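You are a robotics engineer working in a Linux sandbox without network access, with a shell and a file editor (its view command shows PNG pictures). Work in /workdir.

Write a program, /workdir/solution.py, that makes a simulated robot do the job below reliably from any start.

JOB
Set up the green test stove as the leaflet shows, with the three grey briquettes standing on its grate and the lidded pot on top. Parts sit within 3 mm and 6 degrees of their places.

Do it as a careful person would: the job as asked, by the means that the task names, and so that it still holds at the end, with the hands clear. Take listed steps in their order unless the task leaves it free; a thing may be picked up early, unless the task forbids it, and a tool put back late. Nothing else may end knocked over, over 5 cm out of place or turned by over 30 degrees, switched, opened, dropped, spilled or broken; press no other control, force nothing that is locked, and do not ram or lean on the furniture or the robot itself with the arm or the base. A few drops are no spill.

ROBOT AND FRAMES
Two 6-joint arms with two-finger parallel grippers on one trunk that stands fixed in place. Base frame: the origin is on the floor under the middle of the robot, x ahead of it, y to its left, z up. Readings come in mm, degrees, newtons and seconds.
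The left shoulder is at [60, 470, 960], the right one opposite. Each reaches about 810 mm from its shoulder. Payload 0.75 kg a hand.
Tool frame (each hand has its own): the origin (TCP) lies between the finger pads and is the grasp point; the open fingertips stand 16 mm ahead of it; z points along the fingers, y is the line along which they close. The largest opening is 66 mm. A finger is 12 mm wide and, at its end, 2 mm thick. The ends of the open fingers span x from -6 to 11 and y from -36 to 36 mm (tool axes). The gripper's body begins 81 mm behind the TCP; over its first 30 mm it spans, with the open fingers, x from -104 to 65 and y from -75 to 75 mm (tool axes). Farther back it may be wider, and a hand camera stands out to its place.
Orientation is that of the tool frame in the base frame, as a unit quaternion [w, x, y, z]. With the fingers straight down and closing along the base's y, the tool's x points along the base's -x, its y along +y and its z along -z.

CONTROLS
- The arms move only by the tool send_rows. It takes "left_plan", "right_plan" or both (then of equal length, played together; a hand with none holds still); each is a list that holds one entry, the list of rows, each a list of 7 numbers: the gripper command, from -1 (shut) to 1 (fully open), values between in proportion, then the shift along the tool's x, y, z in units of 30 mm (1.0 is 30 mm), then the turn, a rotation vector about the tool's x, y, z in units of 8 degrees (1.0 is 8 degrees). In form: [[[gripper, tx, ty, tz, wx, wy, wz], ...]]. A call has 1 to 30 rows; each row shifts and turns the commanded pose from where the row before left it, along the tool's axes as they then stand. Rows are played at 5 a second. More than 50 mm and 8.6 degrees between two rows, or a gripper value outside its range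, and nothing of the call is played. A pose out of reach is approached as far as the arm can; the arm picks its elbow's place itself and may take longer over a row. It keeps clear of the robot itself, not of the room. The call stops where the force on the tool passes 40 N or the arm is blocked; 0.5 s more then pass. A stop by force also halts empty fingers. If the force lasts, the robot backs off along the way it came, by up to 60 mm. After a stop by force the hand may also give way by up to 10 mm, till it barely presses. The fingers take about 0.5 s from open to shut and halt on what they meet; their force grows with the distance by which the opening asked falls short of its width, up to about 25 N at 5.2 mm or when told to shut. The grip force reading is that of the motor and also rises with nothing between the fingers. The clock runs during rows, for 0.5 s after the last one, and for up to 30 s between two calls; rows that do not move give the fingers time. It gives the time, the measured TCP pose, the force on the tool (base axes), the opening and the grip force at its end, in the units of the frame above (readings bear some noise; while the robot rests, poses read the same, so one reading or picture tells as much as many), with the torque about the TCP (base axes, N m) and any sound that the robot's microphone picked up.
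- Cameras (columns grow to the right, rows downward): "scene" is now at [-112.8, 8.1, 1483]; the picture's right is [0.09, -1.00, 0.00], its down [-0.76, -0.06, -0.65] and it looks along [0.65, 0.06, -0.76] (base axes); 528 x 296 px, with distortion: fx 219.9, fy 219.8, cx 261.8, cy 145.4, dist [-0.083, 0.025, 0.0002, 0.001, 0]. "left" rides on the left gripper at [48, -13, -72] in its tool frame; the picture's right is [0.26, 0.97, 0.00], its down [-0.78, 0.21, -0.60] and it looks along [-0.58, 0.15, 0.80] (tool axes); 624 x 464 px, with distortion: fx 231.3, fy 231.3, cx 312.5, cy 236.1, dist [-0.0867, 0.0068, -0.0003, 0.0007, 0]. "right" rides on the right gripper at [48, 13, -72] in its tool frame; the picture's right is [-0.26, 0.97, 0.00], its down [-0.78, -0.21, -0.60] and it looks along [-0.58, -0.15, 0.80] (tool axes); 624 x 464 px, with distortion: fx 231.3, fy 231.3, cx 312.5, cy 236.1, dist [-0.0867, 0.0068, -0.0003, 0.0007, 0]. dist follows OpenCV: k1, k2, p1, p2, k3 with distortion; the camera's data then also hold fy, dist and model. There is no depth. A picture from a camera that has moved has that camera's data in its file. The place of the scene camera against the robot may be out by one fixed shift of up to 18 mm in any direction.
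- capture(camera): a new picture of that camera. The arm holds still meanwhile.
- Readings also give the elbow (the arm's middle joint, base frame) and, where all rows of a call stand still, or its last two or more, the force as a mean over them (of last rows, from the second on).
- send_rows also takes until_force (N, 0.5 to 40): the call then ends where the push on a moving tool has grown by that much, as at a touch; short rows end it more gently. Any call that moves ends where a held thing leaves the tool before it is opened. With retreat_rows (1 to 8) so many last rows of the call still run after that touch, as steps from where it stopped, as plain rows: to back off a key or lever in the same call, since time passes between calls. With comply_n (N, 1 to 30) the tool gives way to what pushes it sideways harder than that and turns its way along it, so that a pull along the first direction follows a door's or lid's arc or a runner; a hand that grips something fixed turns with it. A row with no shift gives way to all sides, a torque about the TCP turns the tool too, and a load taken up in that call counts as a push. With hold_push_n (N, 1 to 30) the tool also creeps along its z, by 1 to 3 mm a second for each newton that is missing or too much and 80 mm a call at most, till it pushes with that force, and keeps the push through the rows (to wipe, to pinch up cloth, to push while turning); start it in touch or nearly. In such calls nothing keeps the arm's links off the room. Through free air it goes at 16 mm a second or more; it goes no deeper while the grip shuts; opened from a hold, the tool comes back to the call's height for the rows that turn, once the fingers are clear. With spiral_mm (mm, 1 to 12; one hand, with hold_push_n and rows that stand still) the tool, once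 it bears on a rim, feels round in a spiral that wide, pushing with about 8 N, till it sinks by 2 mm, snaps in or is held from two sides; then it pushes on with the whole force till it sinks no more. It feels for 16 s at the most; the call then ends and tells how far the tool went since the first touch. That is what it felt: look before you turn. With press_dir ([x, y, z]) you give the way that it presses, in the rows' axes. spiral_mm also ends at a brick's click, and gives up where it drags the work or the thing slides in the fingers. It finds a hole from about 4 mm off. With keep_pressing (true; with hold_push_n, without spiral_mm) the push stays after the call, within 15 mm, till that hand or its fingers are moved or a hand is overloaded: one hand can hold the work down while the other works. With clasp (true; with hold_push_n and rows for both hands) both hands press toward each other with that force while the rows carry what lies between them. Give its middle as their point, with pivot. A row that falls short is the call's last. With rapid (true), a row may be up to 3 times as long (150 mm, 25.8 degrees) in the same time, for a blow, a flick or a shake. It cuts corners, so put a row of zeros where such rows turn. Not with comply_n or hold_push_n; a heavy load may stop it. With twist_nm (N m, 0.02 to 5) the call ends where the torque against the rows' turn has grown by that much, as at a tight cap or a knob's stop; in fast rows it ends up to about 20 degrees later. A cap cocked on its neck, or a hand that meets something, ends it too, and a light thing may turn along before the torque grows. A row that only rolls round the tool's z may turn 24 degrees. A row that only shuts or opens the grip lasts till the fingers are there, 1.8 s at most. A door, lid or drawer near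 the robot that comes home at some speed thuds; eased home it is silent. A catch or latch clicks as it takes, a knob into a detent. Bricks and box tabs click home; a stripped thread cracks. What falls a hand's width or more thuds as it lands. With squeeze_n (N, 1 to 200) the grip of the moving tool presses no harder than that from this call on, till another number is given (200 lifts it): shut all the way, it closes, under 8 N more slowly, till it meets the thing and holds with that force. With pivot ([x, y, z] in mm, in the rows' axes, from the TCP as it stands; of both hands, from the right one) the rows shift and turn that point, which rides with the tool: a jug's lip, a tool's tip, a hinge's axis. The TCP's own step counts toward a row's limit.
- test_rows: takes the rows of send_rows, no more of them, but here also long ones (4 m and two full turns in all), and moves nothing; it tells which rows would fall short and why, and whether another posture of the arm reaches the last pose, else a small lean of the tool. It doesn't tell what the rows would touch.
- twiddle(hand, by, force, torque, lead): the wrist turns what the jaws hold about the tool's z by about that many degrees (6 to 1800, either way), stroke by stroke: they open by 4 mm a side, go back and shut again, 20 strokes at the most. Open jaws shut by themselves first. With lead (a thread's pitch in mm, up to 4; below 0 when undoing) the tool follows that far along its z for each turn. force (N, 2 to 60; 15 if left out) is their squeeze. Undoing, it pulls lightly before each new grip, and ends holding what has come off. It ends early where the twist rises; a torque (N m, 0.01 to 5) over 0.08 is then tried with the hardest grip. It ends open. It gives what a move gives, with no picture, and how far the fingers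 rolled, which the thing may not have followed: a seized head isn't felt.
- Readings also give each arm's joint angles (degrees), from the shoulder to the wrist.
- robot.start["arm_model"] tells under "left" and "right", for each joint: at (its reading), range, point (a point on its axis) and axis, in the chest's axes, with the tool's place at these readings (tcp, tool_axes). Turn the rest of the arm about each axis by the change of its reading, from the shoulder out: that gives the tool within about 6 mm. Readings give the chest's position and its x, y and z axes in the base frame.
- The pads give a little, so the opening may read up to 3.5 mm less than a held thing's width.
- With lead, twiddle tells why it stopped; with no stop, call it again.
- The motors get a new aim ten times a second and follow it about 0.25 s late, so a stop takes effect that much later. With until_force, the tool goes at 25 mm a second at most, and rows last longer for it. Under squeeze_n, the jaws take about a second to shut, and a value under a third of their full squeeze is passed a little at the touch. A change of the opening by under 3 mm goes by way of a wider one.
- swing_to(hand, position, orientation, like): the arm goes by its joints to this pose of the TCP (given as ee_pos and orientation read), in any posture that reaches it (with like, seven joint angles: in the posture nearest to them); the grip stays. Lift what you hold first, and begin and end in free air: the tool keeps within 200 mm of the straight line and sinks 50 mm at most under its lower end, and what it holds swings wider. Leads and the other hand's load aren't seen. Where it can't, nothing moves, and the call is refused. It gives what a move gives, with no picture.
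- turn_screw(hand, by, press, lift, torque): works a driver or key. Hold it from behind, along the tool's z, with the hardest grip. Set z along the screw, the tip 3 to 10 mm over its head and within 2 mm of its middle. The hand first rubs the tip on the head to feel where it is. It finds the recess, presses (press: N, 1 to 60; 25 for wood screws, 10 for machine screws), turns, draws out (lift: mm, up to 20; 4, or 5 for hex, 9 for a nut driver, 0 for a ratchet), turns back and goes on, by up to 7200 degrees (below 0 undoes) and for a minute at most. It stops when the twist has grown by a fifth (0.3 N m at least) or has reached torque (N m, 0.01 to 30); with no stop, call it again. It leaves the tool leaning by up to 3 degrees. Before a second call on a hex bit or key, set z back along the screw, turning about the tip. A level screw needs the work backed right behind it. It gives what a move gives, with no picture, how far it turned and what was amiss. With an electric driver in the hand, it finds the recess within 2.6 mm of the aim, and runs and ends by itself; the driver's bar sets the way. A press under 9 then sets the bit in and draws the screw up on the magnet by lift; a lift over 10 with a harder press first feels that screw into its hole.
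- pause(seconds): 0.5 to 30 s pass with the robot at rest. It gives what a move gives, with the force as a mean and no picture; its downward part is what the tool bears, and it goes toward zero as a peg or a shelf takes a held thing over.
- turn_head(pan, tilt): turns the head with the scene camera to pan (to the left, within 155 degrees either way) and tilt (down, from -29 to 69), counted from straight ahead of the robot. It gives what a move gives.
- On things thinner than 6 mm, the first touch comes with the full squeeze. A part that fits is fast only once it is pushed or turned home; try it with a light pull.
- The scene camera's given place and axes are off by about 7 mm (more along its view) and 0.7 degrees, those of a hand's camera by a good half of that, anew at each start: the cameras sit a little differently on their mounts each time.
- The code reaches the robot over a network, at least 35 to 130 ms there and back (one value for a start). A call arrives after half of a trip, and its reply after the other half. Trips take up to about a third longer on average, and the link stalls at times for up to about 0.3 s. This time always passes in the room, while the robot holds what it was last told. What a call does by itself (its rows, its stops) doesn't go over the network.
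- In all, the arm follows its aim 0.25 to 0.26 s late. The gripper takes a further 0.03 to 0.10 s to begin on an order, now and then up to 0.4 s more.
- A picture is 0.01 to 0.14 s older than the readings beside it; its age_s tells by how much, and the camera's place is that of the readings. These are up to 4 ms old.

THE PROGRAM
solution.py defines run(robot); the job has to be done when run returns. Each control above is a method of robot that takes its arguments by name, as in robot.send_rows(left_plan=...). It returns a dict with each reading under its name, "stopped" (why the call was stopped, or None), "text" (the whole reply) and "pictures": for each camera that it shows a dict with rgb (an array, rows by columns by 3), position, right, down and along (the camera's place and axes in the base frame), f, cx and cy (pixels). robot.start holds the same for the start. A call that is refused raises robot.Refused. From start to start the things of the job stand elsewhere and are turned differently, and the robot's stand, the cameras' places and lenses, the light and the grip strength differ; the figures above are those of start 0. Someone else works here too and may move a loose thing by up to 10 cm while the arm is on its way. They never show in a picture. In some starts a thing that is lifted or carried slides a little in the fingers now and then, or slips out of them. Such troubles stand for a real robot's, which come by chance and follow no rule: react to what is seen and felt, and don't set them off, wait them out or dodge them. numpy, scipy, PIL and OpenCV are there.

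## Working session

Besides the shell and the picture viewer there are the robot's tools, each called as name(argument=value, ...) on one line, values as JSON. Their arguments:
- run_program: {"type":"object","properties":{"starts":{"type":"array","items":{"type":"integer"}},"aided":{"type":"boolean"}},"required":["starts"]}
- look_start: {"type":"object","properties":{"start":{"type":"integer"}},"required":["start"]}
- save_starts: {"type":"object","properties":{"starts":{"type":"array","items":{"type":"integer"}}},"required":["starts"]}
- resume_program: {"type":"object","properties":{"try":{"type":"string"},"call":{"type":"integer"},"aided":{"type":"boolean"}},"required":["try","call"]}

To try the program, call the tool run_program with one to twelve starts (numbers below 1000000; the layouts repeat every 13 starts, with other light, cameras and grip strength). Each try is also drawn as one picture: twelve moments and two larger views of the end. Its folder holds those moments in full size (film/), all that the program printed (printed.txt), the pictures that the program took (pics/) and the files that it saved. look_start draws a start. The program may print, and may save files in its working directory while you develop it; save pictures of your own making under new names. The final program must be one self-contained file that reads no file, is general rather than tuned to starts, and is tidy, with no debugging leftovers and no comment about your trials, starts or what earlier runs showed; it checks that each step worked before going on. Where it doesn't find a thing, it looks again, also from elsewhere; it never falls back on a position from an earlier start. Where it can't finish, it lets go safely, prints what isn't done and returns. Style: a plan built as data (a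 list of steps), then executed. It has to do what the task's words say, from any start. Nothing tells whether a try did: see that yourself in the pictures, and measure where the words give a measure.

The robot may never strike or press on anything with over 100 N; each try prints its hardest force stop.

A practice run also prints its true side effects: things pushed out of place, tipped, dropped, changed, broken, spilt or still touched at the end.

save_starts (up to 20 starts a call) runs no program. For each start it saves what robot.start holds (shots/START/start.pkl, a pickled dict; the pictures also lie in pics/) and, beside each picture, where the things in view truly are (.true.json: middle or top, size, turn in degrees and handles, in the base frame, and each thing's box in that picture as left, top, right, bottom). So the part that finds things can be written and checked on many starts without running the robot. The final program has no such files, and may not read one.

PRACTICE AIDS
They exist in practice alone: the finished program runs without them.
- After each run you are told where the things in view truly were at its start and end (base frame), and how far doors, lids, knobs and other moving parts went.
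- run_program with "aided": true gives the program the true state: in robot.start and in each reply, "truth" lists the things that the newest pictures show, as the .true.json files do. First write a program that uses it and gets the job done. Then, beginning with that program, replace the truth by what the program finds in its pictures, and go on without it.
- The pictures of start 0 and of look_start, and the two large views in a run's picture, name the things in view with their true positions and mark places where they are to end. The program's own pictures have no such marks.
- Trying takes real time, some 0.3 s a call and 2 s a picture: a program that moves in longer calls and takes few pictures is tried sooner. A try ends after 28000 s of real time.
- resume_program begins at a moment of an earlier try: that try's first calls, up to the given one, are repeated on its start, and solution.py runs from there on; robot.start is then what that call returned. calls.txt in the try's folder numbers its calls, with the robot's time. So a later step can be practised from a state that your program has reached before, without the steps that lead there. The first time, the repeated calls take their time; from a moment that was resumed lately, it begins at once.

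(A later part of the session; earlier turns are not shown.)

```bash
cd /workdir && wc -l dev/p*.py dev/tail.py && cat dev/p8_job.py
```

```text
## trunk plate: x<180, z<848 incl. robot margin (all y)
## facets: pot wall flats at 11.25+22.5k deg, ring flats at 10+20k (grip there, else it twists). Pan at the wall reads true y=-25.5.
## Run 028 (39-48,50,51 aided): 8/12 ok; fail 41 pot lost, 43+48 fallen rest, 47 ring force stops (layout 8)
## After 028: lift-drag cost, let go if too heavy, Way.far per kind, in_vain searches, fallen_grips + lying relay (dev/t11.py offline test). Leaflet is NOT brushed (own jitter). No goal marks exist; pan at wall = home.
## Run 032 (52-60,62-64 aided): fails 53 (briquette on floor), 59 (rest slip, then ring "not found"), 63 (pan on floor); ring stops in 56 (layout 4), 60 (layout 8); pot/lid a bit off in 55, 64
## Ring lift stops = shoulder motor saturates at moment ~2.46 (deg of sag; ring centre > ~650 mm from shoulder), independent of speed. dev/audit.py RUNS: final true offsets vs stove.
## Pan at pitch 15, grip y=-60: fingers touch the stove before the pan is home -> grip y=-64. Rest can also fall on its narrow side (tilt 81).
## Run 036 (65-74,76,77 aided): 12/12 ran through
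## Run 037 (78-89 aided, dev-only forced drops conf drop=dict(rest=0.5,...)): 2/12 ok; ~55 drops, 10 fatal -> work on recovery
   173 dev/p1_geom.py
    78 dev/p2_parts.py
   288 dev/p3_vision.py
    60 dev/p4_kin.py
   204 dev/p5_arm.py
   317 dev/p6_world.py
   312 dev/p7_clear.py
   487 dev/p8_job.py
   145 dev/tail.py
  2064 total


# ---------------------------------------------------------------- the plan

def swung(x, y, z, axis, degrees, pivot):
    """A shift, with a turn about a point of the part."""
    return pose(np.add(pivot, (x, y, z)), rot(axis, degrees)) @ pose(np.negative(pivot))


# The pan, the grate and the rests have about a millimetre of play. They go in askew with one edge leading, are brought
# to bear on that side, and are then straightened.
PAN_WAY = [swung(x, y, z, "z", yaw, (0, 69.5, 0)) for x, y, z, yaw in (
    (-3.5, -130, 80, 8), (-3.5, -130, 35, 8), (-3.5, -127, 4, 8), (-3.5, -115, 4, 8), (-3.5, -110.5, 4, 8), (3.5, -110, 3.5, 8),
    (3, -103, 3.3, 7), (1.5, -96, 3, 4.5), (0, -79, 2.5, 1), (0, -44, 2, 0), (0, -5, 0.5, 0), (0, 1.3, -0.5, 0))]
GRATE_WAY = [swung(0, y, z, "x", -roll, (0, 0, 0)) for y, z, roll in (
    (0, 70, 0), (-2, 35, 9), (-2, 22, 9), (-1.5, 16, 9), (4, 14, 9), (3.5, 8, 4), (2, 2, 0), (0.5, -3, 0))]
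REST_WAY = [swung(0, y, z, "x", -roll, (0, 0, CROTCH_Z)) for y, z, roll in (
    (0, 60, 0), (-3, 28, 8), (-3, 11, 8), (-3, 3, 8), (5, 2.5, 8), (1, -5, 0))]

# A Way leads a part to its place. The part may lag by give mm as it goes in; further tries are shifted by multiples of dither.
# It is brought within centred mm before it is let go. If nothing guides it, it must then be measured within snug mm.
Way = namedtuple("Way", "approach insertion give dither centred snug")
WAYS = {
    "pan": Way(PAN_WAY[:3], PAN_WAY[3:], 3.5, (0, 0, 1.8), 1.3, None),
    "grate": Way(GRATE_WAY[:2], GRATE_WAY[2:], 3.5, (1.2, 0, 0), 1.8, None),
    "briquette": Way(upward(80, 45, 14), upward(4, 0), 3.5, (0, 0, 0), 0.7, 1.7),
    "ring": Way(upward(80, 45, 15), upward(7, 1, -3.5), 3.5, (0.7, 0.7, 0), 2.5, None),
    "rest": Way(REST_WAY[:2], REST_WAY[2:], 9.0, (0.8, -1.2, 0), 1.1, None),
    "pot": Way(upward(45, 12), upward(4, 0), 3.5, (0, 0, 0), 0.7, 1.5),
    "lid": Way(upward(45, 16), upward(8, 3.5, 0.5), 3.5, (0.7, 0.7, 0), 0.7, 1.6),
}

Step = namedtuple("Step", "words kind base place")      # place is the part's pose on its base
PLAN = [
    Step("slide the ash pan into the door", "pan", "stove", flat(0, -25, SILL_Z)),
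    Step("lay the grate in its recess", "grate", "stove", flat(0, 0, LEDGE_Z)),
    *[Step(f"stand the {which} briquette on the grate", "briquette", "stove", flat(0, 0, 0, angle) @ flat(28, 0, LEDGE_Z + GRATE_T))
      for which, angle in (("first", 30), ("second", 270), ("third", 150))],
    Step("set the fire ring on the keys", "ring", "stove", flat(0, 0, SEAT_Z)),
    *[Step(f"set the {which} pot rest in its notch", "rest", "ring", flat(0, 0, 0, angle) @ flat(RING_MID, 0, NOTCH_Z - CROTCH_Z))
      for which, angle in zip(("first", "second", "third"), THIRDS)],
    Step("set the pot on the rests", "pot", "stove", flat(0, 0, SEAT_Z + NOTCH_Z - CROTCH_Z + REST_H)),
    Step("put the lid on the pot", "lid", "pot", flat(0, 0, POT_H - LIP_Z)),
]
STACK = ["grate", "briquette", "ring", "rest", "pot", "lid"]        # each of these covers those before it


# ---------------------------------------------------------------- carrying it out

PARK = {"left": pose((300, 560, 1130), pointing(20, 10)), "right": pose((300, -560, 1130), pointing(-20, 10))}
READY = {"left": pose((350, 250, 1110), pointing(-35, 15)), "right": pose((350, -250, 1110), pointing(35, 15))}
HEAD_AIMS = [(0, 50), (18, 42), (-18, 42), (0, 62)]
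TABLE_AIMS = [(x, y, TABLE_Z) for x in (350, 550) for y in (-250, 220, 0)]
FAR_MM, FAR_DEGREES = 2.8, 4.0                  # a part that is shifted or turned by more than this is set anew
SHORT_MM = 3.5                                  # a part that stays this far short of its place is not home
ABSENT, PRESENT = 0.27, 0.55                    # shares of matching edges that show a thing not to be there, and to be there
ATTEMPTS, SEARCHES = 16, 2
DITHERS = (0, 1, -1, 0, 2)


def misfit(body, T):
    """How far a thing is from a pose, its symmetry aside: mm sideways, mm up, degrees."""
    local, period = inv(T) @ body.T, LOOKS[body.kind].period
    return norm(local[:2, 3]), local[2, 3], max(tilt_of(local), abs(wrap(yaw_of(local), period)) if period else 0)


def seated(body, T):
    """A thing's pose, level and at the height of a place, and with the equivalent yaw that is nearest to that place's."""
    local, period = inv(T) @ body.T, LOOKS[body.kind].period
    return T @ flat(*local[:2, 3], 0, wrap(yaw_of(local), period) if period else 0)


class Job:
    def __init__(self, robot):
        self.robot, self.world = robot, World(robot)
        self.bare, self.footing = 0.0, None     # maps of the table's top
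        self.attempts = Counter()               # at each step
        self.settings = Counter()               # how often the part of each step was put in place
        self.in_vain = Counter()                # searches for each list of missing things

    # Getting about

    def travel(self, arm, T):
        for other in self.world.arms:
            if other is not arm:
                self.park(other)
        goal = arm.solve(T)
        if not np.isfinite(goal).all():
            raise Trouble(f"a pose is out of the {arm.side} arm's reach")
        arm.follow(route(arm, goal, self.world.things, arm.solve(READY[arm.side])))
        arm.trail = [arm.q]

    def park(self, arm):
        goal = joints(arm.side, PARK[arm.side])
        if np.abs(goal - arm.q).max() > 5:
            arm.follow(route(arm, goal, self.world.things, arm.solve(READY[arm.side])))
            arm.trail = []

    def clear_view(self):
        """From the start pose, with nothing known yet: up, then out to the sides."""
        for arm in self.world.arms:
            high = arm.solve(raised(arm, arm.q, max(1.0, 1130 - arm.tool()[2, 3]), 0.1))
            arm.follow(np.r_[arm.arc(high), arm.arc(joints(arm.side, PARK[arm.side]), high)])

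    # Looking

    def overview(self, pan, tilt):
        for arm in self.world.arms:
            self.park(arm)
        self.robot.turn_head(pan=pan, tilt=tilt)
        view = self.world.look(self.world.head)[0]
        self.world.census(view)
        self.bare = np.maximum(self.bare, self.world.bare(view))
        return view

    def glance(self, arm):
        """Looks with a hand's camera. Loose parts that are plainly gone are forgotten, and missing ones are sought."""
        view = self.world.look(arm)[0]
        gone = [b for b in self.world.things if self.world.lies_about(b) and view.plain(b) and b.match < ABSENT]
        for body in gone:
            self.world.forget(body)
        self.world.census(view, ("stove", *GRIPS))
        return view, gone

    def inspect(self, target, distance, pitches=(0, 15, 30), headings=range(-180, 180, 15), arms=None):
        """Looks at a point with an empty hand's camera, from the easiest of some directions. Gives the picture, if any."""
        options = [(arm, pose(target, pointing(h, p)) @ pose((0.31 * d - 48, 0, 72 - 0.95 * d)), (d - distance) / 15)
                   for arm in arms or self.world.arms if not arm.load
                   for h, p, d in product(headings, pitches, (distance, distance + 50))]
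        for cost, i in sorted((strain(arm.solve(T)) + extra, i) for i, (arm, T, extra) in enumerate(options)):
            arm, T, _ = options[i]
            if np.isinf(cost):
                break
            balls = arm_balls(arm, arm.solve(T), 66)
            if min([headroom(arm, balls)] + [room(balls, b.kind, b.T) for b in self.world.things if not b.held]) > 25:
                self.travel(arm, T)
                if arm.opening < 60:
                    arm.jaws(66)
                return self.glance(arm)[0]
        return None

    def seek(self, step):
        """Looks with the head, then with the hands, from one place after another till nothing is missing."""
        world, wanted = self.world, self.world.missing()
        for aim in HEAD_AIMS:
            if world.missing():
                self.overview(*aim)
        if step.kind in world.missing() and world.of_kind(step.base):       # it may be at its place already
            body = world.add(step.kind, self.site(step).at(), PUT_DOWN)
            body.step, body.measured, body.lost = step, not WAYS[step.kind].snug, True
            body.lost = max(self.matches(body), default=0) < PRESENT
            if body.lost:
                world.things.remove(body)
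        for aim in TABLE_AIMS:
            if set(world.missing()) - {"leaflet"}:
                self.inspect(aim, 380)
        self.in_vain[wanted] += world.missing() == wanted

    def survey(self):
        """Finds the stove and the leaflet, and ties each hand's camera to the things."""
        self.clear_view()
        for aim in HEAD_AIMS:
            if {"stove", "leaflet"} & set(self.world.missing()):
                self.overview(*aim)
        for stove in self.world.of_kind("stove"):
            for arm in self.world.arms:
                self.inspect(stove.T[:3, 3] + (-40, math.copysign(130, SHOULDER[arm.side][1]), 0), 400, (15, 30), arms=[arm])

    def orient(self, body):
        """Looks from near by at a nearly round thing till its yaw is sure, and from the side at a part that may have fallen over."""
        for side in (None, 0, -45, 45, -90, 90):
            if not body.sure:
                self.inspect(apply(body.T, (0, 0, 50)), 210, (20, 35), range(-60, 61, 15) if side is None else [side])
        if not body.measured and self.world.lies_about(body):
            body.measured, across = True, math.degrees(math.atan2(body.T[1, 1], body.T[0, 1]))
            view = self.inspect(apply(body.T, (0, 0, 20)), 180, (20, 35), [across + a + b for a in (0, 180) for b in (-25, 0, 25)])
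            if body not in self.world.things:
                raise Trouble(f"the {body.kind} is not where it was")
            if view:
                self.world.reconsider(view, body)

    def confirm(self, arm, *bodies):
        """Looks with an arm's camera, and gives up the move unless these things are about where they should be."""
        gone = self.glance(arm)[1]
        for body in bodies:
            if not body.held and body not in gone:
                group = [body] if self.world.lies_about(body) else [body, *self.world.assembly()]
                shared = np.average([b.match for b in group], weights=[b.seen + 1e-3 for b in group])
                body.lost = body.seen > 40 and (body.match < ABSENT or max(body.match, shared) < 0.48)
        for body in gone + [b for b in bodies if b.lost]:
            raise Trouble(f"the {body.kind} is not where it was")

    def regain(self, body):
        """Looks again, from near by, for a thing that was not seen where it should be."""
        world = self.world
        if body.kind == "stove":
            world.relocate(world.head, self.overview(*HEAD_AIMS[0]))
            self.inspect(apply(body.T, (0, 0, 50)), 260)
            body.lost = body.match < 0.45
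            if body.lost:
                raise Trouble("the stove was not found again")
            return
        body.lost = False
        if world.lies_about(body):
            world.forget(body)
            self.inspect(np.r_[body.T[:2, 3], TABLE_Z], 280)
            return
        if max(self.matches(body), default=1) < ABSENT:
            world.forget(body)
        elif body.step and not self.sits(body):
            body.step = None

    def matches(self, body):
        """Fits a part that is on the stove in pictures from several heights, till one shows it well. Gives how well each did."""
        found = []
        for pitches in ((10, 20), (35, 45), (0,)):
            if max(found, default=0) < PRESENT:
                self.world.reset(body, PUT_DOWN)
                view = self.inspect(apply(body.T, (0, 0, 30)), 190, pitches)
                if view:
                    self.world.refit(view, body, body.T, ASTRAY)
                    found.append(body.match)
        return found

    # Handling

    def pick(self, move):
        arm, thing, grip, site = move.arm, move.thing, move.grip, move.site
        planned = thing.T @ move.turn @ grip.T

        def aim(height):
            T = thing.T @ move.turn @ grip.T
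            if norm(gap(planned, T)[:3]) > 12 or norm(gap(planned, T)[3:]) > 10:
                raise Trouble(f"the {thing.kind} lies otherwise than planned for")
            return shifted(T, (0, 0, height))

        if site.step and thing.kind == "pan":       # in hand, the pan hides the door
            self.inspect(apply(site.base.T, (0, -75, 20)), 190, (20, 30), [yaw_of(site.base.T) + 90], [arm])
        self.travel(arm, aim(85))
        arm.jaws(grip.opening)
        self.confirm(arm, thing)
        arm.follow(arm.line(aim(38)))
        self.confirm(arm, thing)
        arm.settle(aim(38), 2.0)
        arm.trail.append(arm.q)
        arm.follow(arm.line(aim(0), 10), False)
        if arm.tool()[2, 3] > aim(0)[2, 3] + 5:
            thing.lost = True
            raise Trouble(f"the fingers met something on their way round the {thing.kind}")
        arm.settle(aim(0), 0.9, tries=3)
        arm.jaws(0)
        if not max(grip.width - 4.5, 0.25) < arm.opening < grip.width + 3:
            thing.lost = True
            raise Trouble(f"the jaws shut to {arm.opening:.1f} mm on the {thing.kind}")
        across = arm.tool()[:3, 1]
        thing.T = shifted(thing.T, across * (across @ gap(aim(0), arm.tool())[:3]))
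        self.world.loosen_about(thing, pose(arm.tool()[:3, 3]), PINCHED)
        self.world.look(arm)
        arm.load, arm.width = thing, arm.opening
        arm.hold = arm.first_hold = inv(arm.camera()) @ thing.T
        arm.jarred, arm.awkward, thing.held = False, False, True
        self.lift(arm)

    def lift(self, arm):
        """Takes the load up; a pan that is in the door comes out the way it goes in."""
        stoves, stood, arm.trail = self.world.of_kind("stove"), arm.load.T, []
        if arm.load.kind == "pan" and stoves and norm(gap(stoves[0].T, arm.load.T)[:3]) < 100:
            arm.trail = list(arm.solve(self.site(PLAN[0]).at(np.array(PAN_WAY[:-2])) @ inv(arm.grasp())))
            arm.back_out()
        else:
            low, top = (shifted(arm.tool(), (0, 0, height)) for height in (25, 85))
            try:
                arm.follow(np.r_[arm.line(low, 8), arm.line(top, start=low)])
            except Stopped:
                if arm.tool()[2, 3] < low[2, 3] - 19:       # it is too heavy at this reach, and is left where it stands
                    self.release(arm, Site(stood))
                    arm.trail, arm.mishaps = [arm.solve(top)], arm.mishaps + 4 * [arm.q]
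                raise
        self.glance(arm)

    def put(self, arm, site):
        thing, way, (cost, turn) = arm.load, site.way, held_turn(arm, site, self.world.things)
        if np.isinf(cost):
            raise Trouble(f"the {thing.kind} cannot be put there as it is held")
        watched = [thing, site.base] if site.step else []

        def aim(stop, shift=(0, 0, 0)):
            return site.at(pose(shift) @ stop) @ turn @ inv(arm.grasp())

        self.travel(arm, aim(way.approach[0]))
        self.confirm(arm, *watched)
        for stop in way.approach[1:-1]:
            arm.follow(arm.line(aim(stop), 14))
            self.confirm(arm, *watched)
            arm.trail.append(arm.q)
        entry = len(arm.trail)
        for multiple in DITHERS:
            shift = np.multiply(multiple, way.dither)
            arm.settle(aim(way.approach[-1], shift), 2.0)
            self.confirm(arm, *watched)
            arm.settle(aim(way.approach[-1], shift), 0.7, arm.grasp()[:3, 3])
            home = self.insert(arm, site, [aim(stop, shift) for stop in (way.approach[-1], *way.insertion)])
            if not site.step or home and misfit(thing, site.at())[0] < FAR_MM + 0.5:
                break
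            arm.jarred = True
            arm.back_out(entry)
        else:
            arm.awkward = site.base.lost = True
            raise Trouble(f"the {thing.kind} does not go in")
        for spent in range(8):
            sideways, up, _ = misfit(thing, site.at())
            if not site.step or sideways < way.centred + 0.1 * spent and up < 2.5:
                break
            arm.follow(arm.solve(aim(flat(0, 0, 0.5)))[None], False)
            self.world.look(arm)
        self.release(arm, site)
        arm.follow(arm.line(shifted(arm.tool(), (0, 0, 60))))
        self.review(arm, thing, site)

    def insert(self, arm, site, poses):
        """Leads the load from one pose of the tool through some more, stopping where it lags. Tells whether it got home."""
        onward = unit(site.at()[:3, 3] - site.at(site.way.approach[-1])[:3, 3])

        def short_of(T):
            return (T[:3, 3] - (arm.tool() @ arm.grasp())[:3, 3]) @ onward

        if site.step:
            self.world.jolt(self.world.assembly(), 0.3, 0.3)
        for last, T in zip(poses, poses[1:]):
            arm.trail.append(arm.q)
            try:
                arm.lead(arm.solve(last), arm.line(T, 6, last))
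                hindered = min(short_of(T @ arm.grasp()), short_of(site.at())) > site.way.give
            except Stopped:
                hindered = True
            if hindered:
                break
        if short_of(site.at()) > SHORT_MM + 1.5:
            self.world.jolt(self.world.assembly(), 1.5, 1.5)
            return False
        self.world.look(arm)
        return short_of(site.at()) < SHORT_MM

    def release(self, arm, site):
        self.world.carry()
        thing, arm.load, arm.trail = arm.load, None, []
        thing.T, thing.held, thing.lost, thing.step = seated(thing, site.at()), False, False, site.step
        thing.measured = not site.way.snug
        self.settings[site.step and site.step.words] += 1
        self.world.reset(thing, PUT_DOWN)
        arm.jaws(arm.opening + LET_GO)

    def review(self, arm, thing, site):
        """Looks at what was put down, and at the parts that it may have shifted. What seems amiss is to be looked at again."""
        parts = [b for b in self.world.things if b is thing or b.step and site.step and b.kind in (thing.kind, site.step.base)]
        for body in parts:
            self.world.loosen(body, (0.5, 0.5, 0, 0, 0, 0.5))
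        view = self.glance(arm)[0]
        for body in parts:
            if body.step and (body is thing or view.plain(body)):
                home = body.T
                self.world.refit(view, body, home, ASTRAY)
                body.lost = body.match < ABSENT or not self.sits(body)
                body.T = home

    def measure(self, thing):
        """Looks at a part that nothing guides from two sides. If it is off, or its like or its base, that is to be set anew."""
        parts = [b for b in self.world.things if b.step and WAYS[b.kind].snug and b.kind in (thing.kind, thing.step.base)]
        for body in parts:
            self.world.loosen(body, (0.7, 0.7, 0, 0, 0, 0))
        thing.measured, inside = True, thing.kind == "briquette"
        target = apply(self.world.assembly()[0].T, (0, 0, 85 if inside else 165))
        for arm in sorted(self.world.arms, key=lambda arm: not arm.trail):
            self.inspect(target, *((200, (0, 10, 20)) if inside else (240, (30, 40))), arms=[arm])
        for body in parts:
            if not self.sits(body, WAYS[body.kind].snug + (0 if body is thing else 0.8)):
                body.step = None

    # Working through the plan

    def site(self, step):
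        base, place = self.world.of_kind(step.base)[0], step.place
        if step.kind == "lid":                      # its play makes up for half of what the pot is off
            place = flat(*(inv(base.T) @ self.world.assembly()[0].T)[:2, 3] / 2, 0) @ place
        return Site(place, base, step)

    def planner(self):
        if self.footing is None:
            self.footing = self.world.footing()
        return Planner(self.world.arms, self.world.things, np.minimum(self.bare, self.footing))

    def sits(self, body, within=FAR_MM):
        """Whether a part is at its place. The more often it has been set, the less is asked."""
        if not self.world.of_kind(body.step.base):
            return False
        sideways, up, degrees = misfit(body, self.site(body.step).at())
        within += 0.35 * np.clip(self.settings[body.step.words] - 1, 0, 3)
        return sideways < within and abs(up) < SHORT_MM and degrees < FAR_DEGREES

    def undone(self, plan):
        return [step for step in plan if not any(b.step is step and b.measured and not b.lost for b in self.world.things)]

    def recover(self, step):
        """After trouble: notes what was dropped, opens empty jaws, backs the hands out and looks for what is lost."""
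        world = self.world
        for arm in world.arms:
            if arm.dropped:
                world.carry()
                thing, arm.load, arm.dropped = arm.load, None, False
                landing = self.site(step).at() if thing.kind == step.kind and world.of_kind(step.base) else np.eye(4)
                thing.T = seated(thing, landing if misfit(thing, landing)[0] < 30 else flat(0, 0, TABLE_Z))
                thing.held, thing.lost = False, True
            if not arm.load and arm.grip == -1:
                arm.jaws(arm.opening + 2 * LET_GO)
            arm.back_out()
        for body in sorted(world.things, key=lambda b: b.kind != "stove"):
            if body.lost and not body.held and body in world.things:
                self.regain(body)

    def advance(self, step):
        """One move toward getting a step done."""
        world = self.world
        if world.missing() and self.in_vain[world.missing()] < SEARCHES:
            self.seek(step)
        for body in world.things:
            if body.step is step:
                return self.measure(body) if not body.measured else None
        candidates = [b for b in world.of_kind(step.kind) if not b.step]
        if not candidates or not world.of_kind(step.base):
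            raise Trouble("not found: " + ", ".join(world.missing()))
        planner = self.planner()
        for arm in world.arms:
            if arm.load:
                fit = arm.load in candidates and not (arm.load.lost or arm.awkward)
                fit, arm.awkward = fit and np.isfinite(held_turn(arm, self.site(step), world.things)[0]), False
                return self.put(arm, self.site(step) if fit else planner.set_down(arm))
        above = STACK[STACK.index(step.kind) + 1:] if step.kind in STACK else []
        covers = [b for kind in above for b in world.of_kind(kind) if not world.lies_about(b)]
        if covers:
            covers[-1].step = None
            move = planner.aside(covers[-1])
        else:
            for body in candidates + world.of_kind(step.base):
                self.orient(body)
            move = planner.next_move(candidates, self.site(step))
        self.pick(move)
        self.put(move.arm, move.site)

    def execute(self, plan):
        """Takes the first step that is not done, again and again."""
        while self.undone(plan):
            step = self.undone(plan)[0]
            self.attempts[step.words] += 1
            if self.attempts[step.words] > ATTEMPTS:
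                raise Trouble("could not " + step.words)
            for arm in self.world.arms if self.attempts[step.words] == 1 else ():
                arm.mishaps = []
            try:
                self.recover(step)
                if next(iter(self.undone(plan)), None) is step:
                    self.advance(step)
            except Trouble as trouble:
                print(f"{step.words}: {trouble}")
                for arm in self.world.arms:
                    arm.mishaps.append(arm.q)

    def withdraw(self):
        """Puts down what the arms still hold, and takes the hands away."""
        for arm in sorted(self.world.arms, key=lambda arm: not arm.load):
            arm.back_out()
            if arm.load and not arm.dropped:
                self.put(arm, self.planner().set_down(arm))
            arm.load = None
            self.park(arm)


def run(robot):
    job = Job(robot)
    for stage, tries in ((job.survey, 2), (lambda: job.execute(PLAN), 1), (job.withdraw, 4)):
        for _ in range(tries):
            try:
                stage()
                break
            except Trouble as trouble:
                print(trouble)
    for step in job.undone(PLAN):
        print("not done:", step.words)
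```

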